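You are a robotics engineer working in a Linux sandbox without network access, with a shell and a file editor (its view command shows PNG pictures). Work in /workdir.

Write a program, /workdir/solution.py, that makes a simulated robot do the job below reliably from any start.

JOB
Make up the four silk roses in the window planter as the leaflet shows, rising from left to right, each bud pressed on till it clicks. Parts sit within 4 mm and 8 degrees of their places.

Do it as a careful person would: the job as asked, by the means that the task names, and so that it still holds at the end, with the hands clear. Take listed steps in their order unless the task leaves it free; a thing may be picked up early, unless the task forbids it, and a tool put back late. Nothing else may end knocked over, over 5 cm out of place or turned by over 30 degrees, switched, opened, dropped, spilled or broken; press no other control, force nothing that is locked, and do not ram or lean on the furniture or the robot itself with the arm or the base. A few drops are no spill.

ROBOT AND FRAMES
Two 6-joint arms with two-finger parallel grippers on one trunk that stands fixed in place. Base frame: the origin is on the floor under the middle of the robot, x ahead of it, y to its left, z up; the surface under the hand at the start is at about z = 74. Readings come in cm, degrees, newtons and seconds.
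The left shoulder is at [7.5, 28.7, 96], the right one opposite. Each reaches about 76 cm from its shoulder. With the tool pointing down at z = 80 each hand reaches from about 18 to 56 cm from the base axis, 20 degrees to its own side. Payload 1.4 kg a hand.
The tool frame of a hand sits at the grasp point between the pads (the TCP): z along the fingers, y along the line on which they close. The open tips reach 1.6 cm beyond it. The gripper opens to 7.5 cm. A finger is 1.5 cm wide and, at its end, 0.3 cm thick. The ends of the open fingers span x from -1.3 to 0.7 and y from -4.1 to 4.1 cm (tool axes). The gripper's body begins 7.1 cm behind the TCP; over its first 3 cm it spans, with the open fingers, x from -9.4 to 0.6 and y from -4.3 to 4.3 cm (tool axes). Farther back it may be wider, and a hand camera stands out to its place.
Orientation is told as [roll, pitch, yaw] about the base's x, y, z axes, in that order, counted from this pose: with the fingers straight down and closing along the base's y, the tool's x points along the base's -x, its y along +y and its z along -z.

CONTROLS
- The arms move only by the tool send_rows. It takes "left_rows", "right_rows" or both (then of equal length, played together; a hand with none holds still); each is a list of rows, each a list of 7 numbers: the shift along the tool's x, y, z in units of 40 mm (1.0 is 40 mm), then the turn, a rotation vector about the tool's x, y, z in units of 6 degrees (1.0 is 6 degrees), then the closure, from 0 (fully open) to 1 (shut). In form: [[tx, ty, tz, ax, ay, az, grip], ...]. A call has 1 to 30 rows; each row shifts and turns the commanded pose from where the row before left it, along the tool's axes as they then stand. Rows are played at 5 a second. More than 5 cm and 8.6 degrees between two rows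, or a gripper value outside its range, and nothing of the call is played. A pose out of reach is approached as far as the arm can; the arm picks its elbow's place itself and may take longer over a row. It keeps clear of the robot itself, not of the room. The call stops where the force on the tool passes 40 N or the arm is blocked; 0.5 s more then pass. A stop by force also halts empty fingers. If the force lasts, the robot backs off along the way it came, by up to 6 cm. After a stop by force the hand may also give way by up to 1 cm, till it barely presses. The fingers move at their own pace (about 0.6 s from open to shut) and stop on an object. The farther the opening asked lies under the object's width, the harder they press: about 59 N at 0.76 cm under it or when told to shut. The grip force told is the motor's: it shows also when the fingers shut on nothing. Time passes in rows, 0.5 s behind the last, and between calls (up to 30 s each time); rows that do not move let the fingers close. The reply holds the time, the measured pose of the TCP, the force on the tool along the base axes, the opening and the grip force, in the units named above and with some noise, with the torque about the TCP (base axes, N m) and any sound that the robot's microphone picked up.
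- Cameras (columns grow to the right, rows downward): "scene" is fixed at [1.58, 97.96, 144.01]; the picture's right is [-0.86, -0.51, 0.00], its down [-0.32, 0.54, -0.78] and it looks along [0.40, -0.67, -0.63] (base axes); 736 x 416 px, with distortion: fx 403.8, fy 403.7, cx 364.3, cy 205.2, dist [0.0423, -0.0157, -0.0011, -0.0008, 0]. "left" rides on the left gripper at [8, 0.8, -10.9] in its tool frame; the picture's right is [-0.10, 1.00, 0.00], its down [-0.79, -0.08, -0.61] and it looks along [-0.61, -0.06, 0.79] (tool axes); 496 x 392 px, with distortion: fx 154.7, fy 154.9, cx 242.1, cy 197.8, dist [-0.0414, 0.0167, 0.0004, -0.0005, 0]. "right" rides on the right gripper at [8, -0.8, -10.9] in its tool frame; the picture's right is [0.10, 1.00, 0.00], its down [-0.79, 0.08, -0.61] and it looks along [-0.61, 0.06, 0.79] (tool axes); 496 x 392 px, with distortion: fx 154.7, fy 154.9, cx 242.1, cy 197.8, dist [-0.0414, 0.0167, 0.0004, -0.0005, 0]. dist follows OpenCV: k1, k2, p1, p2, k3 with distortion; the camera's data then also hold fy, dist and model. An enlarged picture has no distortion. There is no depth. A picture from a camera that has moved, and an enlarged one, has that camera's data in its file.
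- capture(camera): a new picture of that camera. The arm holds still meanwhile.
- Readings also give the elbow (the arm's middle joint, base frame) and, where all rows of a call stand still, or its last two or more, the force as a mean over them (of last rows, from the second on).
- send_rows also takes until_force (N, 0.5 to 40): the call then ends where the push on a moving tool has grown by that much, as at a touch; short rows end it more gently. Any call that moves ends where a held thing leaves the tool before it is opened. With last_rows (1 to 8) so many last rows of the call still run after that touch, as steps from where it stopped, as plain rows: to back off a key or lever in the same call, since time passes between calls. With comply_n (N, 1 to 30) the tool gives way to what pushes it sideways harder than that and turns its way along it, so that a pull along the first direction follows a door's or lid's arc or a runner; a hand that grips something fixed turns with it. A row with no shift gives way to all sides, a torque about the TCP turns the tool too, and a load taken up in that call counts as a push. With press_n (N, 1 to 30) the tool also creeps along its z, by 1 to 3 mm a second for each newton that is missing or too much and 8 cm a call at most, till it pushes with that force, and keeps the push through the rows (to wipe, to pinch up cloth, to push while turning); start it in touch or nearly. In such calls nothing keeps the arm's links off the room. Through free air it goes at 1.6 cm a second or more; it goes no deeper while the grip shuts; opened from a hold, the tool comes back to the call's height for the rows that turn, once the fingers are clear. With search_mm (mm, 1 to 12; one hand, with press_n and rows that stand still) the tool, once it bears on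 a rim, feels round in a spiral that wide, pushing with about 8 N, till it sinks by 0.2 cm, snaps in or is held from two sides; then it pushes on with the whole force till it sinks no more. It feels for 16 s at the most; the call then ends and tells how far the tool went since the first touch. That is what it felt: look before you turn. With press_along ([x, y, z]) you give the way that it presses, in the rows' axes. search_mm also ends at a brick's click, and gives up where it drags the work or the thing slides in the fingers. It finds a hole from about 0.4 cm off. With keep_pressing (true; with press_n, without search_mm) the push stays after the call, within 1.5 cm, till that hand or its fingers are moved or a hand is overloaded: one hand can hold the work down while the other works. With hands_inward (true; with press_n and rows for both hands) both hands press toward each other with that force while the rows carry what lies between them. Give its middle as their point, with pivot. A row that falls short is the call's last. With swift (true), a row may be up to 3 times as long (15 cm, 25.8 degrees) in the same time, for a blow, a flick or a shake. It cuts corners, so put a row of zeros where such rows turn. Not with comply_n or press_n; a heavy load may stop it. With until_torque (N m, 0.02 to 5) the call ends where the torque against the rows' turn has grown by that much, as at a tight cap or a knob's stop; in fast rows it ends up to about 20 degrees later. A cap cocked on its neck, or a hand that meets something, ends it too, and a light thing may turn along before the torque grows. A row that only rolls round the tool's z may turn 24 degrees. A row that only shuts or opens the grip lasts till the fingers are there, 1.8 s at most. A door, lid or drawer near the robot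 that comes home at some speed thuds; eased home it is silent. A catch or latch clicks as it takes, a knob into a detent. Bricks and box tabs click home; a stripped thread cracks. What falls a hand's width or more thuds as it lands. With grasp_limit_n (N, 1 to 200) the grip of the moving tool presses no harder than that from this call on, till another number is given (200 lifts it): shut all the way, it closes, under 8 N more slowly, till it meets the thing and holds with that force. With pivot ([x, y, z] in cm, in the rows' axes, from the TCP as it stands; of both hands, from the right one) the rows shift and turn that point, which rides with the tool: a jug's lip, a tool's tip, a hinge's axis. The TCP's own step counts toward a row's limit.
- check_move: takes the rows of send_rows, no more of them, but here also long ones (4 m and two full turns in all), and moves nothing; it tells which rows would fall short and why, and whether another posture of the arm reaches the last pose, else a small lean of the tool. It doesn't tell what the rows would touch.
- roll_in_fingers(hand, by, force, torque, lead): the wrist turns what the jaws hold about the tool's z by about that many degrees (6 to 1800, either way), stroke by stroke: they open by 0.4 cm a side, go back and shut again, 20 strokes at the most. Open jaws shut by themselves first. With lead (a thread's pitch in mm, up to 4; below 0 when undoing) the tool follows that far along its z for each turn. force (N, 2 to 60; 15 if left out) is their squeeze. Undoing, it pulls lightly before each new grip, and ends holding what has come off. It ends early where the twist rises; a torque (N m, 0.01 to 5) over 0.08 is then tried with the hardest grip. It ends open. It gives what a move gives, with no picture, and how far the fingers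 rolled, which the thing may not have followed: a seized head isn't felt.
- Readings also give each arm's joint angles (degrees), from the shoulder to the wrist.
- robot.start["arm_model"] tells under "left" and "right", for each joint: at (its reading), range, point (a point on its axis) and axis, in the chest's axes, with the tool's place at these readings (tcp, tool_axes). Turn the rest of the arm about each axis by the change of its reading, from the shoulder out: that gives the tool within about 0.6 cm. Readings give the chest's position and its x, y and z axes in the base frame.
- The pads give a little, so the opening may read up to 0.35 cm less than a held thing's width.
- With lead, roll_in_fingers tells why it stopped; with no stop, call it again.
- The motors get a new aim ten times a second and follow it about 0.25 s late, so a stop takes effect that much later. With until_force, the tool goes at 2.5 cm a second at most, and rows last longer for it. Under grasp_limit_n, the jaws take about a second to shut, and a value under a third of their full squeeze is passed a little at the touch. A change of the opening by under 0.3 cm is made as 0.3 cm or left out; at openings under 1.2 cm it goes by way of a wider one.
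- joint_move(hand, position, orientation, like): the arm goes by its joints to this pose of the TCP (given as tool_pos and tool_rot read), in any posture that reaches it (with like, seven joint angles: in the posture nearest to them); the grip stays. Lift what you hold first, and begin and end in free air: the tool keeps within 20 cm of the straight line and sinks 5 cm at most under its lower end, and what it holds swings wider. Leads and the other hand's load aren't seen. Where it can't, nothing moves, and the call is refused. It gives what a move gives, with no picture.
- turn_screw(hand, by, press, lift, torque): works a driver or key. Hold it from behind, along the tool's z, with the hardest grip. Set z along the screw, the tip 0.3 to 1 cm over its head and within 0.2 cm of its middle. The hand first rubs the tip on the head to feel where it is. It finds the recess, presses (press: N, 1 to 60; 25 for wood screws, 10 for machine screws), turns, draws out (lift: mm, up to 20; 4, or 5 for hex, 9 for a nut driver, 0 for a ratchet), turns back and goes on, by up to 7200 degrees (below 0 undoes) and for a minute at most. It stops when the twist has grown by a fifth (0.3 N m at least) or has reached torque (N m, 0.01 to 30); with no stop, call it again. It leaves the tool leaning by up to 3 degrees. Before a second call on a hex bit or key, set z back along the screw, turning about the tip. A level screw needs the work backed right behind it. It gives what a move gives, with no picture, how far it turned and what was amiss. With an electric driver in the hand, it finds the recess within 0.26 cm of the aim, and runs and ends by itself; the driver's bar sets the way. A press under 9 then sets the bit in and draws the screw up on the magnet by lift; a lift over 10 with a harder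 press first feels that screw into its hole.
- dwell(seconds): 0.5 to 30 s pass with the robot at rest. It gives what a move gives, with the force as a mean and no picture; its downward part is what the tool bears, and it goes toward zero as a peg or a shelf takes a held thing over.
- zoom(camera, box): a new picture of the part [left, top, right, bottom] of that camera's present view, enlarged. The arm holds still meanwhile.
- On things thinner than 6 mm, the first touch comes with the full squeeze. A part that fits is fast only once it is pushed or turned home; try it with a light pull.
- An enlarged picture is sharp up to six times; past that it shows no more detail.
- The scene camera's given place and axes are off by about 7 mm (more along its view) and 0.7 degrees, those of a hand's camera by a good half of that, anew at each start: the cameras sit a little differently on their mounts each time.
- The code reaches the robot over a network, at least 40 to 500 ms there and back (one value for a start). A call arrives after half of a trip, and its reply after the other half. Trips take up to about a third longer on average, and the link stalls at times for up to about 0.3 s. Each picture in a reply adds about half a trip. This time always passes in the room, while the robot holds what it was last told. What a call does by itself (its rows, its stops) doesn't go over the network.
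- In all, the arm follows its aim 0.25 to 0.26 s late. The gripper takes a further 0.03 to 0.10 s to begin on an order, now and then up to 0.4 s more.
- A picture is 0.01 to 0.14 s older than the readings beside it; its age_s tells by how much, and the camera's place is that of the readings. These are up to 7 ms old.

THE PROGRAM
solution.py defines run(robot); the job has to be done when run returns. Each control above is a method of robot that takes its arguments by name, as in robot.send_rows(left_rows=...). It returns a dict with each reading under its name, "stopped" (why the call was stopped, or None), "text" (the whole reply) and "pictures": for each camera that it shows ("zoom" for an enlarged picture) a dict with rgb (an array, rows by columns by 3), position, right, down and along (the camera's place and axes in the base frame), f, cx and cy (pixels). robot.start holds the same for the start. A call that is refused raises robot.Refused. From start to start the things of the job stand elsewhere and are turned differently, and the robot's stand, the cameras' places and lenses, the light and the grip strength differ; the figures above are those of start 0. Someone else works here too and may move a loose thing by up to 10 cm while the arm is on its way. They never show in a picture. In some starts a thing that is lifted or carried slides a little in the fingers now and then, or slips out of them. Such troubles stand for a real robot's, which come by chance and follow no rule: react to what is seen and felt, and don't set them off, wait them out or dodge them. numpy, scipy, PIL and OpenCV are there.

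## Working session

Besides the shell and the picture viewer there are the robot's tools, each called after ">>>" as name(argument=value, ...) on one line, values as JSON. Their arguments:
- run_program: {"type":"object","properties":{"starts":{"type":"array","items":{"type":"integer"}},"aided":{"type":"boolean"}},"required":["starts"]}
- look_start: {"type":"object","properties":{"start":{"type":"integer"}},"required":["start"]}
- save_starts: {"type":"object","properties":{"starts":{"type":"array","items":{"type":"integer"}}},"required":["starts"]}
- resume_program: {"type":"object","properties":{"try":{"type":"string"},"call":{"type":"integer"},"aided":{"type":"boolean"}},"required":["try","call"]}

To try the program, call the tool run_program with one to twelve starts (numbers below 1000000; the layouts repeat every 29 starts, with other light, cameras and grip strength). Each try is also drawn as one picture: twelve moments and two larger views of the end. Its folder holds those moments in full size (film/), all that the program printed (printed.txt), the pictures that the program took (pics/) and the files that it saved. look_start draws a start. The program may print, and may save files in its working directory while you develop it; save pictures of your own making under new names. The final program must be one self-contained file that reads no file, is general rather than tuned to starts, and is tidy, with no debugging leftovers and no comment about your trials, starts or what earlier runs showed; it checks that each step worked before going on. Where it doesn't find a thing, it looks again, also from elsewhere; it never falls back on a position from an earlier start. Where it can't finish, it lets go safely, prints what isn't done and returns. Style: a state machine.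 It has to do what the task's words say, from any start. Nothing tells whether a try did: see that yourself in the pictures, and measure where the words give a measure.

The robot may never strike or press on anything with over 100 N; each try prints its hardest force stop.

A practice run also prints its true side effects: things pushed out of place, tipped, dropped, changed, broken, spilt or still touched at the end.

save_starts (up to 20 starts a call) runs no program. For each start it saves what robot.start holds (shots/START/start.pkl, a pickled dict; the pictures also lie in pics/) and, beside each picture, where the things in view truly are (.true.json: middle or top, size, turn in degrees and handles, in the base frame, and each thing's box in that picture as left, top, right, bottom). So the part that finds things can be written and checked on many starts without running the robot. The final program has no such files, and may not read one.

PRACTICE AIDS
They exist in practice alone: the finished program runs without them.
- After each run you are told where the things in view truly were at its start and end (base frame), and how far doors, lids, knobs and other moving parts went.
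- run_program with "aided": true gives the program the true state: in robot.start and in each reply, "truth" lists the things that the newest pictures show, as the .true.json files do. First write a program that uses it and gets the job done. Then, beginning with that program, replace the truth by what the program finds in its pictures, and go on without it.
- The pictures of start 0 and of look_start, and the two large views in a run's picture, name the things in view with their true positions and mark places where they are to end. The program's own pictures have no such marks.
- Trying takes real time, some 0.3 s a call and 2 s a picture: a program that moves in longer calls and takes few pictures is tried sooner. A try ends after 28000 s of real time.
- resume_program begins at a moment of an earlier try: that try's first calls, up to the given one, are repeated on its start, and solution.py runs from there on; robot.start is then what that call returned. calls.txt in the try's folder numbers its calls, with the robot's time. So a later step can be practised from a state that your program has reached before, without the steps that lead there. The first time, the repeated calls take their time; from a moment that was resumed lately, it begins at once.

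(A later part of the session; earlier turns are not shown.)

View /workdir/pics/m.png

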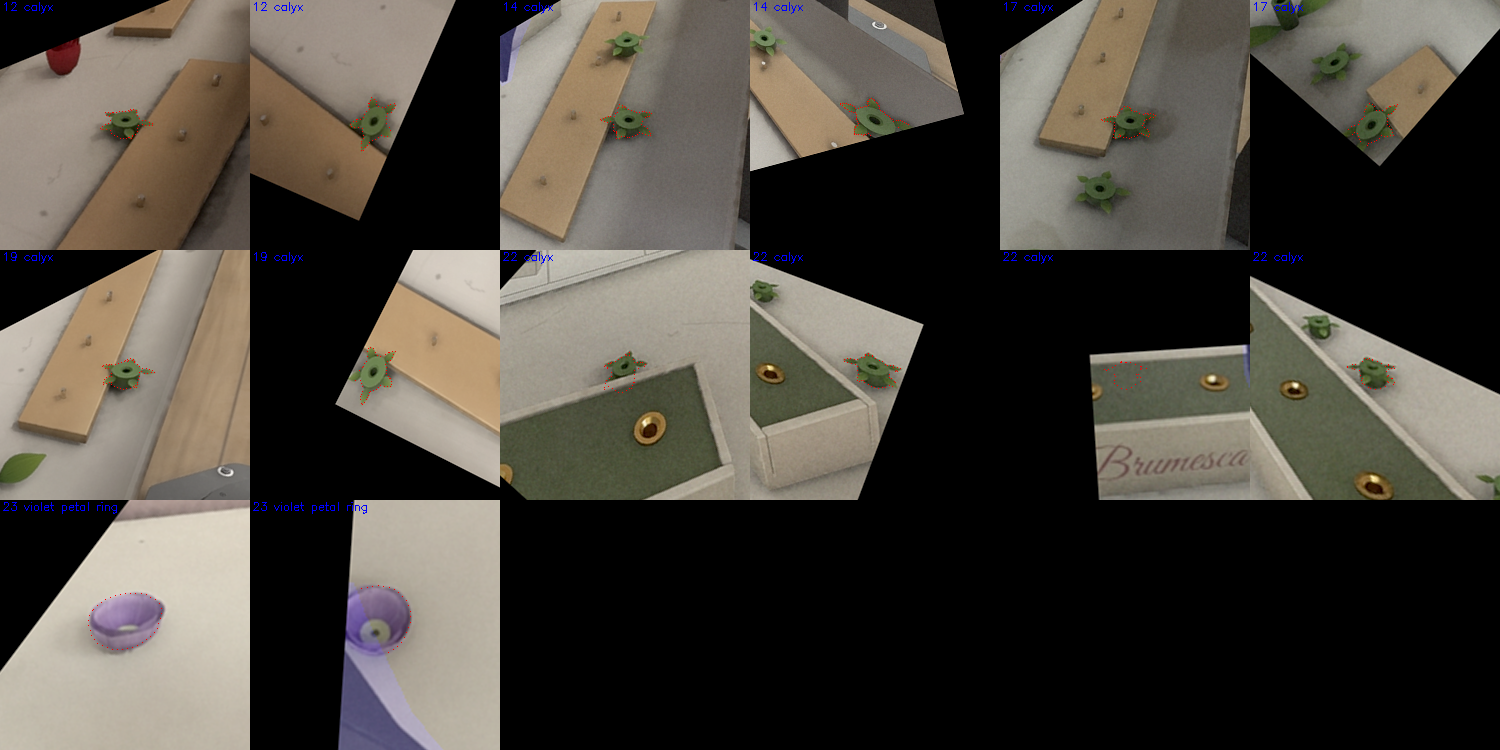

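```bash
cd /workdir && wc -l src/*.py && cat src/80_job.py
```

```text
    21 src/00_head.py
   232 src/10_geom.py
   128 src/20_view.py
   256 src/25_shapes.py
   144 src/30_calib.py
   377 src/50_world.py
   156 src/60_arm.py
   248 src/70_plan.py
   417 src/80_job.py
  1979 total
# ---------------------------------------------------------------------------------------------
# The job, as a state machine
# ---------------------------------------------------------------------------------------------

# Postures (degrees) that show the whole table and move every joint widely.
SURVEY_POSTURES = {
    "left": [(40, 15, 80, 65, 20, 35), (55, 25, 70, 65, 15, 80), (60, 10, 85, 75, 0, 0), (35, 30, 60, 80, 5, -35),
             (45, 20, 80, 50, -15, -40), (70, -10, 120, 65, 35, -70), (20, -20, 130, 20, -20, -65),
             (-15, 25, 90, 30, 40, -75), (-45, 20, 80, 70, -35, -85), (-30, -5, 95, 80, -20, -40),
             (-55, 15, 90, 75, -40, 85), (0, -20, 120, 55, 25, 80), (-20, 5, 120, 35, 0, -20),
             (30, 0, 125, 45, 10, 55)],
    "right": [(-70, -15, 125, 80, -40, 80), (-25, 10, 85, 70, 0, 0), (-45, -15, 115, 60, -25, -80),
              (-15, 0, 95, 75, -30, -25), (30, -15, 125, 20, -25, -80), (30, 30, 60, 65, -40, -90),
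              (40, 35, 65, 75, 35, -70), (60, -20, 125, 75, 25, -60), (55, 5, 95, 70, 40, 85),
              (45, 5, 110, 15, 30, 75), (35, 30, 65, 75, -5, 75), (20, 40, 85, 35, 0, 0), (0, 15, 115, 35, -10, -30)]}
PARKED = {"left": np.r_[60 * DEG, TUCKED], "right": np.r_[-40 * DEG, TUCKED]}
TRAVEL_PACE = 3.0
HOLD_SPREAD = [0.06, 0.1, 0.06, 0.15, 0.15, 0.15]
GRIP_FORCES = {CALYX: 15, RING: 12, BUD: 50}
PATIENCE = 8                             # setbacks over one part, after which the job is given up


class State(Enum):
    SURVEY = auto()
    CHOOSE = auto()
    SEARCH = auto()
    PICK = auto()
    CARRY = auto()
    SET_DOWN = auto()
    AIM = auto()
    THREAD = auto()
    PRESS = auto()
    RELEASE = auto()
    CHECK = auto()
    RECOVER = auto()
    FINISH = auto()
    DONE = auto()


FITTING = {State.CARRY, State.AIM, State.THREAD, State.PRESS, State.RELEASE, State.CHECK}


class Job:
    """Each state is the method of that name, which returns the next state. A Trouble leads to RECOVER."""

    def __init__(self, robot):
        self.robot, self.arms = robot, [Arm(robot, side) for side in SHOULDER]
        self.arms[0].other, self.arms[1].other = self.arms[::-1]
        self.world = World()
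        self.planner = Planner(self.world, self.arms)
        self.state, self.failed = State.SURVEY, None
        self.arm, self.rose = self.arms[0], 0
        self.part = self.grasp = self.target = None
        self.trail = None                # where the part in work was last known to be
        self.poor_views = []             # places from which the other hand has watched in vain
        self.poor_grasps = []            # poses of the hand in which it has failed to take a part
        self.setbacks = np.zeros(4, int)                            # for each rose, since it last got a part

    def run(self):
        while self.state is not State.DONE:
            checkpoint(self)  #DEV
            try:
                self.state = getattr(self, self.state.name.lower())()
            except (Trouble, self.robot.Refused) as trouble:
                print(f"{self.state.name.lower()}: {trouble}")
                self.setbacks[self.rose] += 1
                self.failed = self.failed if self.state is State.RECOVER else self.state
                self.state = State.RECOVER if self.setbacks[self.rose] < PATIENCE + 5 else State.DONE
        undone = [str(part) for part in self.world.parts if part.rose is None]
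        print(f"Not fitted: {', '.join(undone)}." if undone else "All four roses are made up.")

    def open_steps(self):
        """Rose and pattern of each part that is still to be fitted in the leaflet's present step."""
        counts = [len(self.world.rose(rose)) for rose in range(4)]
        return [(rose, part) for rose, part in enumerate(self.world.parts[4 * min(counts):][:4])
                if counts[rose] == min(counts)]

    def lost(self):
        return [part for part in self.world.parts if part.T is None and part is not self.arm.part]

    # Moves and looks

    def travel(self, arm, q):
        if abs(q - arm.q).max() > DEG:
            path = self.planner.route(arm, q) if self.world.mapped else np.linspace(arm.q, q, 20)[1:]
            if path is None:
                raise Trouble(f"the {arm.side} arm has no free way")
            arm.follow(path, TRAVEL_PACE)

    def park(self, arm):
        self.travel(arm, PARKED[arm.side])

    def approach(self, arm, tool):
        """Travels to a pose of the hand, once the other arm has made way."""
        if self.planner.in_the_way(arm, tool):
            self.park(arm.other)
        self.travel(arm, arm.model.joints(tool))

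    def go_to_see(self, arms, point, distance, slope, tried, **options):
        """Brings one of the arms to where it sees the point well, and returns that arm."""
        for _ in range(4):
            choices = [(*self.planner.viewpoint(arm, point, distance, slope, tried, **options), arm) for arm in arms]
            cost, tool, arm = min(choices, key=lambda choice: choice[0])
            if cost < np.inf:
                arm.closure, eye = 0, (tool @ arm.model.camera_in_tool())[:3, 3]
                note('viewpoint', arm.side, cost, eye - point)  #DEV
                if arm.other in arms and self.planner.in_the_way(arm, tool):
                    self.park(arm.other)
                if (path := self.planner.route(arm, arm.model.joints(tool))) is not None:
                    arm.follow(path, TRAVEL_PACE)
                    return arm
                tried = [*tried, eye, eye]
        raise Trouble("there is no place to look from")

    def watch_rose(self, tool):
        """Lets the other hand watch the rose from the side while the working hand is at this pose."""
        arm = self.arm
        self.go_to_see([arm.other], self.world.mouth(self.rose)[:3, 3] + Z, 20, 28 * DEG, tried=self.poor_views,
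                       across=[(tool @ arm.model.camera_in_tool())[:3, 3]], but=[self.part, *self.world.rose(self.rose)],
                       other_tool=np.array([tool, arm.tool]))

    def look_around(self, spot, radius):
        """Views of the table around the spot, from four sides."""
        spot, views = np.r_[spot[:2], TABLE_Z + 3], []
        for _ in range(4):
            arm = self.go_to_see([arm for arm in self.arms if not arm.part], spot, 14 + 0.7 * radius, 50 * DEG,
                                 tried=[view.eye for view in views])
            views.append(arm.look(spot + lathe([(radius, -3), (radius, 3)]), 0))
        return views

    def tour(self):
        """Views of the whole table; after a setback, from other places than before."""
        views, turn = [], np.eye(6)[0] * 7 * np.sin(2 * self.setbacks[self.rose])
        for arm in self.arms:
            self.park(arm.other)
            arm.closure = 0
            for q in np.radians(SURVEY_POSTURES[arm.side] + turn):
                if not self.world.mapped or self.planner.gaps(arm, arm.model.tool(q), FULL_OPEN).min() > 2:
                    self.travel(arm, q)
                    views += [arm.zoom(box) for box in WIDE_BOXES]
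        return views

    def find_lost(self, views):
        """Looks for the lost parts in the views, and again from nearby wherever their colours show."""
        self.world.find_parts(views, self.lost())
        for colour in {part.colour for part in self.lost()}:
            for spot in self.world.unexplained(views, colour)[:2]:
                if any(part.colour == colour for part in self.lost()):
                    note('closer', colour, spot)  #DEV
                    self.world.find_parts(views + self.look_around(spot, 8), self.lost())

    def see_hold(self, views):
        """Measures how the part sits in the fingers, from the hand's own view and any others."""
        arm, part = self.arm, self.part
        views = [self.world.clean(view, transform(arm.held, part.shape.marrow), [part.colour]) for view in views]
        T = measure(part.shape.pieces(part.colour, arm.hold), arm.tool, views, HOLD_SPREAD)
        if T is None:
            raise Trouble(f"the {part} doesn't show in the hand")
        note('hold', rotvec((inverse(arm.tool) @ T)[:3, :3]) / DEG, 'at', transform(inverse(arm.tool) @ T @ arm.hold, part.shape.grip_heights[0] * Z), arm.opening)  #DEV
        arm.hold = inverse(arm.tool) @ T @ arm.hold

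    def see_planter(self, arm):
        return self.world.confirm_planter(arm.look(transform(self.world.planter.T, SOCKETS), 3))

    def let_go(self, lift):
        arm, tool = self.arm, self.arm.tool
        self.part.T, arm.part = arm.held, None
        self.trail = self.part.middle
        arm.relax()
        arm.open(open_width(self.part.shape))
        arm.line(shifted(tool, lift * Z))

    # States

    def survey(self):
        """Calibrates the arms and maps the table."""
        world, models, views = self.world, [arm.model for arm in self.arms], self.tour()
        agreeing, spots = calibrate_arms(models, views)
        note('agreeing', agreeing)  #DEV
        if agreeing < 200:
            raise Trouble("the pictures have too little in common")
        level = levelling(spots)
        for model in models:
            own = [view for view in views if view.model is model]
            model.move_world(level)
            balance_white(model, own)
            own[0].refresh()
            calibrate_fingers(model, [own[::2], own[1::2]])
        for view in views:
            view.refresh()
        world.find_leaflet(transform(level, spots))
        world.find_rack(views)
        world.find_planter(views)
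        if not world.mapped:
            raise Trouble("the leaflet, the rack or the planter doesn't show")
        world.find_trays(views)
        self.find_lost(views)
        world.find_room()
        return State.CHOOSE

    def choose(self):
        """Chooses the next part, the hand that takes it, and the grasp. A troublesome part waits for its fellows."""
        steps = [step for step in self.open_steps() if self.setbacks[step[0]] < PATIENCE]
        if not steps:
            return State.FINISH
        self.rose, pattern = min(steps, key=lambda step: self.setbacks[step[0]] // 4)
        parts = [part for part in self.world.placed()
                 if (part.shape, part.colour, part.rose) == (pattern.shape, pattern.colour, None)]
        parts = ([part for part in parts if self.world.perch(part) == self.rose]
                 or [part for part in parts if self.world.perch(part) is None])
        if not parts:
            raise Trouble(f"no {pattern} is to be seen")
        cost, self.part, self.arm, self.grasp = self.planner.best_grasp(parts, self.rose, self.poor_grasps)
        note('choose', self.part, self.part.middle, 'tilt', angle_between(self.part.T[:3, 2], Z) / DEG, self.arm.side, cost)  #DEV
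        if cost == np.inf:
            self.trail, self.part.T = self.part.middle, None
            raise Trouble(f"no hand can take the {self.part}")
        return State.PICK

    def search(self):
        """Looks for the planter if it has been moved, and for lost parts: where they were, then everywhere."""
        world = self.world
        if not world.planter_sure:
            world.find_planter(self.look_around(world.planter.T[:3, 3], 24))
            if not world.planter_sure:
                raise Trouble("the planter doesn't show")
        if self.arm.part:
            return State.CARRY
        if self.lost() and self.trail is not None:
            self.find_lost(self.look_around(self.trail, 15))
        if self.lost():
            self.find_lost(self.tour())
        return State.CHOOSE

    def pick(self):
        """Comes down on the part, looking at it on the way, grips it and lifts it."""
        arm, part, shape, views = self.arm, self.part, self.part.shape, []
        lift = HOVER if self.world.perch(part) is None else seat_depth(shape) + MOUTH_GAP
        self.trail, self.poor_views, arm.clicked = part.middle, [], False
        self.poor_grasps.append(part.T @ self.grasp)

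        def grasp_in_sight():
            views.append(arm.look(transform(part.T, shape.skin), 1.5))
            if not self.world.confirm(part, views[-2:]):
                raise Trouble(f"the {part} is no longer where it was")
            return part.T @ self.grasp

        arm.closure = 1 - open_width(shape) / FULL_OPEN
        self.approach(arm, shifted(part.T @ self.grasp, HOVER * Z))
        if not self.see_planter(arm):
            raise Trouble("the planter is no longer where it was")
        arm.poise(shifted(grasp_in_sight(), 0.6 * HOVER * Z), 0.2)
        arm.line(grasp_in_sight(), 0.5)
        note('at grasp', (arm.tool - part.T @ self.grasp)[:3, 3])  #DEV
        if arm.nudge(grasp_in_sight()) > 0.6:
            raise Trouble(f"the hand doesn't get down to the {part}")
        arm.grip(GRIP_FORCES.get(shape, 25))
        note('gripped', arm.opening, (inverse(part.T @ self.grasp) @ arm.tool)[:3, 3])  #DEV
        if not arm.spans(shape):
            part.T = None
            raise Trouble(f"the fingers have missed the {part}")
        arm.part, arm.hold, part.T = part, inverse(arm.tool) @ part.T, None
        arm.line(shifted(arm.tool, lift * Z))
        self.see_hold([arm.look(transform(arm.held, shape.skin), 1.5)])
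        self.poor_grasps.pop()
        return State.CARRY

    def carry(self):
        """Brings the part over its rose, where the other hand watches, or else over a free spot."""
        arm, part, setbacks = self.arm, self.part, self.setbacks[self.rose]
        aside = len(self.poor_views) > 2 or setbacks >= PATIENCE
        self.target, final = self.planner.best_place(arm, self.rose, aside)
        note('carry', final, self.target[:3, 3], self.target[:3, 2], arm.model.joints(self.target @ inverse(arm.hold)) / DEG)  #DEV
        if not final:
            self.approach(arm, shifted(self.target, HOVER * Z) @ inverse(arm.hold))
            return State.SET_DOWN
        hover = shifted(self.target, (seat_depth(part.shape) + MOUTH_GAP) * Z) @ inverse(arm.hold)
        rise = next((rise for rise in (6, 4, 2) if arm.model.slack(shifted(hover, rise * Z)) > 4 * DEG), 0.5)
        self.approach(arm, shifted(hover, rise * Z))
        if not self.see_planter(arm):
            raise Trouble("the planter is no longer where it was")
        self.watch_rose(hover)
        arm.poise(hover, 0.3)
        return State.AIM

    def set_down(self):
        """Sets the part down on the table, by touch, and checks where it stands."""
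        arm, part = self.arm, self.part
        arm.poise(shifted(self.target, 2 * Z) @ inverse(arm.hold), 0.3)
        for height in (0.0, -0.4, -0.7, -1.0, -1.4, -1.8, -2.2):
            lag = arm.lower(shifted(self.target, height * Z))
            note('down', height, lag, arm.force)  #DEV
            if lag > 0.45:
                break
        self.let_go(HOVER)
        if not self.world.confirm(part, [arm.look(transform(part.T, part.shape.skin), 2.0)]):
            raise Trouble(f"the {part} has not stayed as it was set down")
        self.setbacks[self.rose] += 1
        return State.CHOOSE

    def aim(self):
        """Lines the part up with its socket or stem, both seen in the same two pictures."""
        arm, part, world = self.arm, self.part, self.world
        for _ in range(4):
            points = np.vstack([transform(arm.held, part.shape.skin), world.mouth(self.rose)[:3, 3] - 3 * Z])
            views = [hand.look(points, 1.5) for hand in (arm, arm.other)]
            self.see_hold(views)
            offset = world.rose_offset(self.rose, part, arm.held, views)
            if offset is None:
                raise Trouble(f"the place for the {part} doesn't show")
            seats, R = shifted(self.planner.seats(part, self.rose), offset), arm.held[:3, :3]
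            self.target = seats[(seats[:, :3, 0] @ R[:, 0]).argmax()]
            if part.shape is not SPRIG:
                self.target[:3, :3] = swing(R[:, 2], Z) @ R
            hover = shifted(self.target, (seat_depth(part.shape) + MOUTH_GAP) * Z)
            shift, turn = norm((hover - arm.held)[:3, 3]), norm(rotvec(hover[:3, :3].T @ R))
            note('aim off', (hover - arm.held)[:3, 3], turn / DEG)  #DEV
            arm.poise(hover @ inverse(arm.hold), 0.09)
            if shift < 0.8 and turn < 5 * DEG:
                return State.THREAD
        raise Trouble(f"the {part} can't be lined up")

    def thread(self):
        """Lowers the part onto its seat in steps. Where it lags it is caught, and a tremble may free it."""
        arm, depth = self.arm, seat_depth(self.part.shape)
        for height in [*(h for h in depth - np.array([0.7, 1.3, 2.2, 4.2, 6.2]) if h > 0.2), -0.3]:
            goal = shifted(self.target, height * Z)
            lag = arm.lower(goal)
            note('thread', height - depth, (arm.held - goal)[:3, 3], arm.force)  #DEV
            if min(lag, height + lag) > 0.45:
                lag = arm.lower(goal, settle=True)
                note(' tremble', (arm.held - goal)[:3, 3], arm.force)  #DEV
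            if lag > 1.0:
                break
        if height + lag > 0.45:
            raise Trouble(f"the {self.part} is caught {height + lag:.1f} cm above its seat")
        return State.PRESS if self.part.shape is BUD else State.RELEASE

    def press(self):
        """Presses the bud down, harder and harder, till it clicks."""
        arm = self.arm
        arm.goal = arm.q
        for force in range(6, 31, 3):
            if not arm.clicked:
                arm.bear(-force * Z)
                note('press', force, (arm.held - self.target)[:3, 3], arm.force, arm.opening)  #DEV
        arm.bear(0 * Z)
        if not arm.clicked:
            raise Trouble(f"the {self.part} doesn't click")
        return State.RELEASE

    def release(self):
        self.let_go(seat_depth(self.part.shape) + MOUTH_GAP)
        self.poor_views = []
        return State.CHECK

    def check(self):
        """Checks that the part sits where it should; if it doesn't, it counts as loose and is taken anew."""
        arm, part, world = self.arm, self.part, self.world
        part.T = seat = pose(self.target[:3, :3], self.planner.seats(part, self.rose)[0, :3, 3])
        if self.poor_views:
            self.watch_rose(arm.tool)
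        points = np.vstack([transform(seat, part.shape.skin), seat[:3, 3] - 3 * Z])
        views = [hand.look(points, 1.5) for hand in (arm, arm.other)]
        offset = world.rose_offset(self.rose, part, seat, views)
        T = measure(above(part.pieces(), TABLE_Z + PLANTER_HEIGHT - seat[2, 3]), seat,
                    [world.clean(view, points[:-1], [part.colour], [part, *world.rose(self.rose)]) for view in views],
                    [0.05, 0.05, 0.15, 0.15, 0.15, 0.15])
        note('sits', offset, None if T is None else rotvec(T[:3, :3] @ seat[:3, :3].T) / DEG)  #DEV
        if not (part.shape is BUD and arm.clicked):
            if offset is None or T is None:
                raise Trouble(f"the {part} doesn't show on its seat")
            turn = norm(rotvec(T[:3, :3] @ seat[:3, :3].T) * [1, 1, part.shape is SPRIG])
            if part.shape is BUD or norm(offset) > 0.6 or turn > 7 * DEG:
                part.T = T
                self.setbacks[self.rose] += 1
                return State.CHOOSE
        part.rose, self.setbacks[self.rose], self.trail = self.rose, 0, None
        return State.CHOOSE

    def recover(self):
        """Takes stock after a setback, lifts the hand clear, and goes on from what is known."""
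        arm, part, world = self.arm, self.part, self.world
        given_up = self.setbacks[self.rose] >= PATIENCE
        if self.failed is State.SURVEY:
            return State.DONE if self.setbacks[self.rose] > 2 else State.SURVEY
        on_rose = self.failed in FITTING and norm((arm.held - world.mouth(self.rose))[:2, 3]) < 2.5
        self.poor_views.append(arm.other.model.camera(arm.other.q)[:3, 3])
        if arm.part:
            arm.grip(GRIP_FORCES.get(part.shape, 25))
            if arm.opening < 0.15:
                self.trail, arm.part = arm.held[:3, 3], None
        if arm.part and on_rose and arm.clicked:
            return State.RELEASE
        if part and not arm.part:
            arm.open(max(open_width(part.shape), arm.opening))
        if self.failed is State.PICK:
            arm.rise(self.trail[2] + part.shape.height / 2 + HOVER - arm.tool[2, 3])
        elif on_rose or self.failed is State.SET_DOWN:
            arm.rise((self.target - arm.held)[2, 3] + max(seat_depth(part.shape) + MOUTH_GAP, 3))
        if on_rose and not arm.part:
            if len(self.poor_views) < 4:
                return State.CHECK
            part.T = None
        planter_there = world.planter_sure and all(self.see_planter(hand) for hand in self.arms)
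        if not given_up and (not planter_there or self.lost()):
            return State.SEARCH
        return State.CARRY if arm.part else State.CHOOSE

    def finish(self):
        for arm in (self.arm.other, self.arm):
            self.park(arm)
        return State.DONE


def run(robot):
    Job(robot).run()
```

```bash
cd /workdir && cat src/60_arm.py src/70_plan.py
```

```text
# ---------------------------------------------------------------------------------------------
# Moving an arm
# ---------------------------------------------------------------------------------------------

class Trouble(Exception):
    """A step has not worked."""


TREMBLE = np.outer([0, 2.2, -2.0, 1.8, -1.6, 1.45, -1.3, 1.15, -1.0, 0.8, -0.6, 0], [1, 1, -1, 1, 1, 1])
STIFFNESS = np.array([80.0, 80.0, 80.0, 10.0, 10.0, 10.0])            # N m per radian
PICTURE, PICTURE_CENTRE, FOCAL_LENGTH = np.array([496, 392]), np.array([245, 197]), 153.0
WIDE_BOXES = ([0, 10, 248, 206], [248, 10, 496, 206])


def dead_band(side, q):
    """How far friction holds each joint back; it grows with the joint's load."""
    load = abs(gravity_torques(side, q))
    return np.minimum([0.2, 0.07, 0.05, 0.2, 0.3, 0.32] + load * [0, 0.076, 0.068, 0.3, 0.3, 0], 1.05) * DEG


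class Arm:
    """One arm, moved by the true poses of its hand. It leads its aim by what friction holds back."""

    def __init__(self, robot, side):
        self.robot, self.side, self.model = robot, side, ArmModel(side)
        self.other = None
        self.read(robot.start)
        self.goal = self.aim = self.q    # the joint readings that are wanted, and those that are commanded
        self.closure = 1 - self.opening / FULL_OPEN
        self.part = self.hold = None     # what the hand holds, and its pose in the tool frame
        self.clicked = False

    def read(self, reply):
        R = Rotation.from_euler("xyz", reply[f"{self.side}_tool_rot"], degrees=True).as_matrix() @ TOOL_DOWN
        self.q = joints_for(self.side, pose(R, reply[f"{self.side}_tool_pos"]))
        self.force = np.array(reply.get(f"{self.side}_mean force", reply[f"{self.side}_ft_force"]))  #DEV
        self.opening = reply[f"{self.side}_gripper_width"]

    @property
    def tool(self):
        return self.model.tool(self.q)

    @property
    def held(self):
        return self.tool @ self.hold

    def play(self, aims, **options):
        path = np.array([self.aim, *aims])
        steps = inverse(forward(self.side, path[:-1])) @ forward(self.side, path[1:])
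        long = np.flatnonzero((norm(steps[:, :3, 3]) > 4.9) | (norm(rotvec(steps[:, :3, :3])) > 8.4 * DEG))
        aims = np.insert(path[1:], long, (path[long] + path[long + 1]) / 2, axis=0)
        for first in range(0, len(aims), 30):
            poses = forward(self.side, np.array([self.aim, *aims[first:first + 30]]))
            steps = inverse(poses[:-1]) @ poses[1:]
            rows = np.c_[steps[:, :3, 3] / 4, rotvec(steps[:, :3, :3]) / (6 * DEG),
                         np.full(len(steps), np.clip(self.closure, 0, 1))]
            reply = self.robot.send_rows(**{f"{self.side}_rows": rows.tolist()}, **options)
            self.aim = aims[first + len(rows) - 1]
            self.read(reply)
            self.other.read(reply)
            self.clicked |= any(sound in str(reply.get("heard")) for sound in ("click", "snap"))
            if reply["stopped"] or "out of reach" in reply["text"]:
                self.goal = self.aim = self.q
                raise Trouble(f"the {self.side} arm was stopped: {reply['stopped'] or 'out of reach'}")

    def follow(self, path, pace, settle=False):
        """Goes through joint readings at about pace (cm a row); with settle it ends in a fading tremble."""
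        path = np.array([self.goal, *path])
        poses = forward(self.side, path)
        steps = inverse(poses[:-1]) @ poses[1:]
        turns = np.maximum(norm(rotvec(steps[:, :3, :3])), abs(np.diff(path, axis=0)).max(1))
        way = np.r_[0, np.cumsum(np.maximum(norm(steps[:, :3, 3]), turns / (1.8 * DEG)) + 1e-9)]
        s = np.linspace(0, 1, int(way[-1] / pace) + 2)
        s = s - 0.3 * np.sin(2 * np.pi * s) / (2 * np.pi)
        rows = np.array([np.interp(s * way[-1], way, joint) for joint in path.T]).T
        leads = np.clip(np.diff(rows, axis=0) / (0.06 * DEG), -1, 1)
        bands, self.goal = dead_band(self.side, rows[1:]), path[-1]
        self.play([*rows[1:] + leads * bands, *(self.goal + TREMBLE * bands[-1] if settle else ())])

    def line(self, T, pace=1.0, settle=False):
        self.follow(self.model.joints(straight(self.model.tool(self.goal), T)), pace, settle)

    def poise(self, T, tolerance):
        """Brings the hand to T through free air. Trembling frees the joints, and so shows where the aim truly is."""
        for _ in range(3):
            self.line(T, settle=True)
            tip = self.hold[:3, 3] if self.part else np.zeros(3)
            note('poise', transform(self.tool - T, tip))  #DEV
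            if norm(transform(self.tool - T, tip)) < tolerance:
                break
            self.goal = self.aim = self.aim + np.clip(0.7 * (self.q - self.aim), -3 * DEG, 3 * DEG)

    def nudge(self, T):
        """Makes up what the hand is short of T, without a tremble, and returns how far off it stays."""
        for _ in range(2):
            if norm((T - self.tool)[:3, 3]) > 0.25:
                self.goal = self.model.joints(T)
                short, lead = self.goal - self.q, self.aim - self.q
                turned = np.clip(short / (0.3 * DEG), -1, 1) * dead_band(self.side, self.goal)
                self.shift_aim(self.goal + np.where(short * lead > 0, lead, turned))
                note('nudged', (self.tool - T)[:3, 3])  #DEV
        return norm((T - self.tool)[:3, 3])

    def rise(self, height):
        """Goes straight up by so much, or as far as it reaches."""
        tools = shifted(self.tool, np.outer(np.arange(0.5, height + 0.5, 0.5), Z))
        if len(tools) and (reached := self.model.slack(tools) > 2 * DEG).any():
            self.relax()
            self.line(tools[reached][-1])

    def lower(self, T, settle=False):
        """Brings the held part gently toward T and returns how far above it the part stays."""
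        self.line(T @ inverse(self.hold), 0.3, settle)
        return (self.held - T)[2, 3]

    def bear(self, force):
        """Sets the aim so far beyond the goal that the hand, held up there, pushes with this force (N)."""
        tips = transform(self.model.tool(self.goal + np.r_[np.zeros((1, 6)), 1e-4 * np.eye(6)]), self.hold[:3, 3])
        torques = (tips[1:] - tips[0]) / 1e-4 @ force / 100
        give = torques * (1 / STIFFNESS + self.model.errors[6:12])
        self.shift_aim(self.goal + give + np.tanh(torques / 0.2) * dead_band(self.side, self.goal) / 2)

    def relax(self):
        """Takes the aim back to where the hand is, so that it pushes on nothing."""
        self.goal = self.q
        self.shift_aim(self.goal)

    def shift_aim(self, aim):
        self.play(np.linspace(self.aim, aim, int(abs(aim - self.aim).max() / DEG) + 2)[1:])

    def grip(self, force):
        self.closure = 1.0
        self.play([self.aim] * 2, grasp_limit_n=force)

    def spans(self, shape):
        """Whether the fingers are as far apart as they are on such a part."""
        return max(shape.grip_width - 0.7, 0.15) < self.opening < shape.grip_width + 0.45

    def open(self, width):
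        self.closure = 1 - width / FULL_OPEN
        self.play([self.aim] * 2)

    def zoom(self, box):
        picture = self.robot.zoom(camera=self.side, box=[int(round(b)) for b in box])["pictures"]["zoom"]
        return View(self.model, picture, self.opening, (self.other.model, self.other.q, self.other.opening))

    def look(self, points, margin):
        """An enlarged picture of the points and of so much around them."""
        local = transform(inverse(self.model.camera(self.q)), points)
        pixels = local[:, :2] / np.maximum(local[:, 2:], 1) * FOCAL_LENGTH + PICTURE_CENTRE
        needed = np.ptp(pixels, axis=0) + 2 * margin * FOCAL_LENGTH / max(local[:, 2].mean(), 1)
        size = PICTURE * np.clip((needed / PICTURE).max(), 1 / 6, 0.7)
        corner = np.clip((pixels.min(0) + pixels.max(0) - size) / 2, 0, PICTURE - size)
        return self.zoom([*corner, *corner + size])


# ---------------------------------------------------------------------------------------------
# Planning: free ways, viewpoints and grasps
# ---------------------------------------------------------------------------------------------

SPINS = pose(about(2, np.arange(30) * 12 * DEG), np.zeros(3))
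GRIP_POINTS = {(-0.25, 0, 0.8): 0.0, (-0.05, 0, 1.25): 2.5}           # in the tool frame, each with its cost
TUCKED = np.array([-20, 110, 60, 0, 0]) * DEG
HOVER, MOUTH_GAP = 6.0, 1.5              # how high a hand waits over a grasp, and a part over its socket or stem
REGRASP_COST = 4.0


def hand_beads(opening):
    """Balls (centre in the tool frame, radius) that fill the fingers, the gripper and the camera."""
    heights, back, front, _ = np.array(FINGER_SECTIONS[::-1]).T
    beads = []
    for z, count in ((1.45, 3), (0.9, 3), (0.2, 3), (-0.7, 3), (-1.8, 3), (-3.2, 3), (-5.2, 4)):
        r = 0.15 + 0.15 * (1.45 - z)
        across = np.linspace(np.interp(z, heights, back) + r, np.interp(z, heights, front) - r, count)
        beads += [(x, side * (opening / 2 + r), z, r) for x in across for side in (-1, 1)]
    beads += [(x, y, -8.3, 2.2) for x in (-7.8, -4.4, -1.0) for y in (-2.8, 0, 2.8)]
    beads += [(-4.4, 0, z, 3.6) for z in (-12, -16.5)] + [(x, 0, -12, 1.2) for x in (0.5, 3, 5.5)]
    return np.array(beads + [(8.6, 0, -11.8, 2.4)])


def body_beads(model, tools, opening):
    """Centres and radii of balls that fill the whole arm, for each pose of its hand."""
    shoulder, elbow, pitch, _, _ = link_frames(model.side, model.posture(tools), model.flaws)
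    hand = hand_beads(opening)
    links = [transform(shoulder, np.outer([12, 19, 26], Z)), transform(elbow, np.outer([7, 13, 19, 25], Z)),
             transform(pitch, [(0, 0, 4), (-4, 0, WRIST_LINK), (-7.5, 0, WRIST_LINK)])]
    return np.concatenate([transform(tools, hand[:, :3]), *links], -2), np.r_[hand[:, 3], np.full(10, 4.2)]


def open_width(shape):
    return min(shape.grip_width + 1.6, FULL_OPEN)


def seat_depth(shape):
    return SEATS.get(shape, SOCKET_DEPTH)


def seat_spins(shape):
    """The turns, against the planter, with which a part may sit on its rose."""
    return SPINS[::15] @ pose(about(2, LEAF_HEADING), np.zeros(3)) if shape is SPRIG else SPINS


@functools.cache
def grasps_of(shape):
    """Poses of the hand in the part's frame, by spin and by kind, and what each costs (infinite: it won't do)."""
    kinds = [(pose(R, height * Z - R @ point), cost + 0.7 * rank) for rank, height in enumerate(shape.grip_heights)
             for point, cost in GRIP_POINTS.items() for R in about(1, np.arange(-180, 180, 10) * DEG) @ TOOL_DOWN]
    spins, costs = SPINS, np.tile([cost for _, cost in kinds], (len(SPINS), 1))
    if shape is CALYX:                   # the pads take it by the sepals' tips, which may lie off its middle
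        tips = 1.8 * about(2, np.arange(5) * 72 * DEG)[:, :, 1] @ SPINS[:, :3, :3]
        x, y = tips[..., 0], tips[..., 1]
        touched = (y > y.max(1, keepdims=True) - 0.05) | (y < y.min(1, keepdims=True) + 0.05)
        spins = SPINS @ pose(np.eye(3), np.outer(np.mean(x, 1, where=touched), X))
        costs[touched.sum(1) > 2] += 0.5
    grasps = spins[:, None] @ np.array([grasp for grasp, _ in kinds])
    jutting = shape.skin[norm(shape.skin[:, :2]) > shape.grip_width / 2 + 0.17]
    if len(jutting):
        beads = hand_beads(shape.grip_width)
        gaps = cKDTree(jutting).query(transform(grasps, beads[:, :3]), distance_upper_bound=4)[0] - beads[:, 3]
        costs += np.where(gaps.min(-1) > 0.1, 30 * np.maximum(0.45 - gaps.min(-1), 0), np.inf)
    return grasps, costs


class Planner:
    def __init__(self, world, arms):
        self.world, self.arms, self.random = world, arms, np.random.default_rng(0)

    def clearance(self, arm, points, but=(), other_tool=None):
        """How far the points are from all things and, given the pose of its hand, from the other arm."""
        gaps = self.world.clearance(points, but)
        if other_tool is not None:
            centres, radii = body_beads(arm.other.model, other_tool, arm.other.opening)
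            distances, nearest = cKDTree(centres.reshape(-1, 3)).query(points, distance_upper_bound=14)
            gaps = np.minimum(gaps, distances - 1.7 * radii[nearest % len(radii)])
        return gaps

    def gaps(self, arm, tools, opening, but=(), other_tool=None):
        """The room around each ball of the arm, for each pose of its hand."""
        centres, radii = body_beads(arm.model, tools, opening)
        return self.clearance(arm, centres, but, other_tool) - radii

    def in_the_way(self, arm, tool):
        """Whether the other arm stands near the direct way to this pose of the hand."""
        centres, radii = body_beads(arm.model, arm.model.tool(np.linspace(arm.q, arm.model.joints(tool), 9)[2:]), FULL_OPEN)
        others, _ = body_beads(arm.other.model, arm.other.tool, FULL_OPEN)
        return (cKDTree(others).query(centres)[0] - radii).min() < 11

    def route(self, arm, goal):
        """Joint readings along a free way to the goal, over raised postures where need be; None if there is none."""
        def detours(q):
            tucked = np.r_[q[0], TUCKED]
            raised = shifted(arm.model.tool(q), np.outer([4, 9, 16], Z))
            return [q, *arm.model.joints(raised)[arm.model.slack(raised) > DEG], (q + tucked) / 2, tucked,
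                    *(q - np.outer([10, 22, 35], np.eye(6)[1]) * DEG)]

        def steps(a, b):
            return np.linspace(a, b, int(abs(a - b).max() / (2 * DEG)) + 2)[1:]

        def room(path):
            tools = arm.model.tool(path)
            gaps = self.gaps(arm, tools, arm.opening, other_tool=arm.other.tool).min(1)
            if arm.part:
                load = transform(tools @ arm.hold, arm.part.shape.marrow)
                gaps = np.minimum(gaps, self.clearance(arm, load, other_tool=arm.other.tool).min(1))
            return gaps

        def cost(a, b):
            gaps = room(steps(a, b))
            return len(gaps) + 2 * (np.maximum(3.5 - gaps, 0) ** 2).sum() + 500 * np.maximum(0.6 - gaps, 0).sum()

        starts, ends = ([(cost(q, via), via) for via in detours(q)] for q in (arm.q, goal))
        pairs = [(out + back, a, b) for out, a in starts for back, b in ends]
        least, path = np.inf, None
        for known, a, b in sorted(pairs, key=lambda pair: pair[0]):
            if known + len(steps(a, b)) < least and (total := known + cost(a, b)) < least:
                least, path = total, np.concatenate([steps(arm.q, a), steps(a, b), steps(b, goal)])
        gaps = room(path)
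        return path if gaps.min() > min(gaps[0], gaps[-1], 0) - 0.3 else None

    def viewpoint(self, arm, point, distance, slope, tried, across=(), but=(), other_tool=None):
        """Cost and pose of the hand for a clear look down at the point, at about this distance and slope.

        The look is to cross those from the places in across, and to differ from those from the places in tried.
        """
        bearing, dip, stretch, turn, pitch = self.random.uniform(
            [-np.pi, slope - 15 * DEG, 1, -50 * DEG, 0], [np.pi, slope + 20 * DEG, 2.6, 50 * DEG, 80 * DEG], (8000, 5)).T
        sights = about(2, bearing) @ about(1, dip) @ X
        R, camera = about(2, bearing + turn) @ about(1, -pitch) @ TOOL_DOWN, arm.model.camera_in_tool()
        tools = pose(R, point - (distance * stretch)[:, None] * sights - R @ camera[:3, 3])
        local = transform(inverse(tools @ camera), point)
        column, row = local[:, :2].T / np.maximum(local[:, 2], 1e-3)
        usable = (abs(column) < 0.8) & (row > -0.85) & (row < -0.4) & (arm.model.slack(tools) > 5 * DEG)
        costs = 1.5 * stretch + ((dip - slope) / (25 * DEG)) ** 2
        for eye in across:
            costs += 4 * (unit(sights[:, :2]) @ unit((point - eye)[:2])) ** 4
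        for eye in tried:
            costs += 2.5 * np.exp(-(angle_between(sights, point - eye) / (25 * DEG)) ** 2)
        best = np.flatnonzero(usable)[np.argsort(costs[usable])[:250]]
        tools, other_tool = tools[best], arm.other.tool if other_tool is None else other_tool
        lines = point - sights[best, None] * np.r_[-12:0:3, 3:distance:1.5][:, None]
        blocked = np.clip(2.5 - self.clearance(arm, lines, but, other_tool), 0, 2.5).sum(1)
        room = self.gaps(arm, tools, FULL_OPEN, other_tool=other_tool).min(1)
        costs = np.where(room > 2.5, costs[best] + 0.6 * blocked, np.inf)
        return (costs.min(), tools[costs.argmin()]) if len(best) else (np.inf, None)

    def hand_costs(self, arm, tools, opening, lift, but=()):
        """What it costs to come down from so high to each pose of the hand; infinite where it can't be done."""
        costs = np.full(tools.shape[:-2], np.inf)
        slack = np.minimum(arm.model.slack(tools), arm.model.slack(shifted(tools, lift * Z)))
        usable = (slack > 4 * DEG) & (tools[..., 2, 2] < 0.1)
        costs[usable] = 8 * DEG / slack[usable] + (tools[usable][:, 2, 1] / 0.35) ** 2
        eyes = transform(tools, arm.model.camera_in_tool()[:3, 3]) + 2 * Z
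        costs += sum(1.5 * block.crossed(eyes, transform(tools, Z)) for block in (self.world.planter, self.world.rack))
        for height in (0, 0.4 * lift, lift):
            usable = np.isfinite(costs)
            gaps = self.gaps(arm, shifted(tools[usable], height * Z), opening, but)
            costs[usable] += np.where(gaps.min(1) > -0.2, 10 * (np.maximum(0.7 - gaps, 0) ** 3).sum(1), np.inf)
        return costs

    def fitting_costs(self, arm, part, rose, tools):
        """The same at the part's seat, where a hand that leans outward sees best what it does."""
        costs = self.hand_costs(arm, tools, open_width(part.shape), seat_depth(part.shape) + MOUTH_GAP,
                                [part, *self.world.rose(rose)[:1]])
        return costs + ((np.arctan2(-tools[..., 2, 0], -tools[..., 2, 2]) - 32 * DEG) / (20 * DEG)) ** 2

    def seats(self, part, rose):
        return self.world.mouth(rose) @ shifted(seat_spins(part.shape), -seat_depth(part.shape) * Z)

    def grasp_costs(self, part, T, but=()):
        """By arm, spin and kind, the cost of each grasp of the part at T."""
        grasps, own = grasps_of(part.shape)
        costs = np.array([own, own])
        for arm, cost in zip(self.arms, costs):
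            cost[own < np.inf] += self.hand_costs(arm, T @ grasps[own < np.inf], open_width(part.shape), HOVER, but)
        return costs

    def direct_costs(self, part, rose):
        """By arm, spin and kind of grasp, the cost of fitting the part to the rose."""
        tools = self.seats(part, rose)[0] @ grasps_of(part.shape)[0]
        costs = np.array([self.fitting_costs(arm, part, rose, tools) for arm in self.arms])
        return best_of_alike(costs, len(seat_spins(part.shape)))

    def rests(self, part, direct, lying):
        """Poses in which the part may be set down, the cost from each on, and that of each grasp by way of them."""
        shape, poses, costs = part.shape, [], []
        for spot in self.world.free_spots(part, 6) if shape not in STEMS else ():
            poses += list(shifted(SPINS, spot))
            first = self.grasp_costs(part, poses[-len(SPINS)], [part])
            own = np.nan_to_num(grasps_of(shape)[1], posinf=1e3)
            costs += [np.roll(first - own, -k, 1) + own for k in range(len(SPINS))]
        for spot in self.world.free_spots(part, 4) if lying or shape in STEMS else ():
            for R in SPINS[::3, :3, :3] @ shape.lying:
                T = pose(R, spot - R @ shape.middle * [1, 1, 0] - (shape.skin @ R[2]).min() * Z)
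                alike = SPINS[::len(SPINS) // (shape.leaves or len(SPINS))]
                poses += list(T @ alike)
                costs += [self.grasp_costs(part, T, [part])] * len(alike)
        poses, costs = np.array(poses), best_of_alike(np.array(costs), shape.leaves or len(SPINS))
        costs[self.world.clearance(transform(poses, shape.marrow), [part], table=False).min(1) < 1.2] = np.inf
        by_rest = np.inf
        for _ in range(3):
            onward = (costs + np.minimum(direct, by_rest)).min((1, 2, 3)) + REGRASP_COST
            by_rest = (costs + onward[:, None, None, None]).min(0)
        return poses, onward, by_rest

    def best_grasp(self, parts, rose, tried):
        """Cost, part, arm and grasp for bringing one of these like parts to the rose, unlike the hand poses tried."""
        direct, plans = self.direct_costs(parts[0], rose), []
        here = {part: self.grasp_costs(part, part.T) for part in parts}
        for part, tool in itertools.product(parts, tried):
            change = inverse(tool) @ part.T @ grasps_of(part.shape)[0] - np.eye(4)
            here[part] += 4 * np.exp(-((change / [0.5, 0.5, 0.5, 3]) ** 2).sum((-1, -2)))
        for regrasp, lying in ((False, False), (True, False), (True, True)):
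            for part in parts:
                costs = here[part] + (self.rests(part, direct, lying)[2] if regrasp else direct)
                side, spin, kind = np.unravel_index(costs.argmin(), costs.shape)
                plans.append((costs.min(), part, self.arms[side], grasps_of(part.shape)[0][spin, kind]))
            best = min(plans, key=lambda plan: plan[0])
            if best[0] < here[best[1]].min() + direct.min() + REGRASP_COST * (1 + 2 * regrasp):
                break
        return best

    def best_place(self, arm, rose, aside):
        """The pose to which the held part goes next, and whether that is its seat on the rose (never with aside)."""
        part, grasp = arm.part, inverse(arm.hold)
        seats, direct = self.seats(part, rose), self.direct_costs(part, rose)
        costs = self.fitting_costs(arm, part, rose, seats @ grasp)
        best = np.inf if aside else costs.min() - 1, seats[costs.argmin()], True
        for lying in (False, True):
            if best[0] < direct.min() + REGRASP_COST * (1 + 2 * lying):
                break
            poses, onward, _ = self.rests(part, direct, lying)
            costs = np.minimum(onward, 1e3) + self.hand_costs(arm, poses @ grasp, open_width(part.shape), HOVER)
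            best = min(best, (costs.min(), poses[costs.argmin()], False), key=lambda place: place[0])
        if best[0] == np.inf:
            raise Trouble(f"there is no place for the {part}")
        return best[1:]


def best_of_alike(costs, count):
    """For costs by spin and kind, the least among the count spins that come to the same."""
    folded = costs.reshape(*costs.shape[:-2], count, -1, costs.shape[-1])
    return np.broadcast_to(folded.min(-3, keepdims=True), folded.shape).reshape(costs.shape).copy()
```

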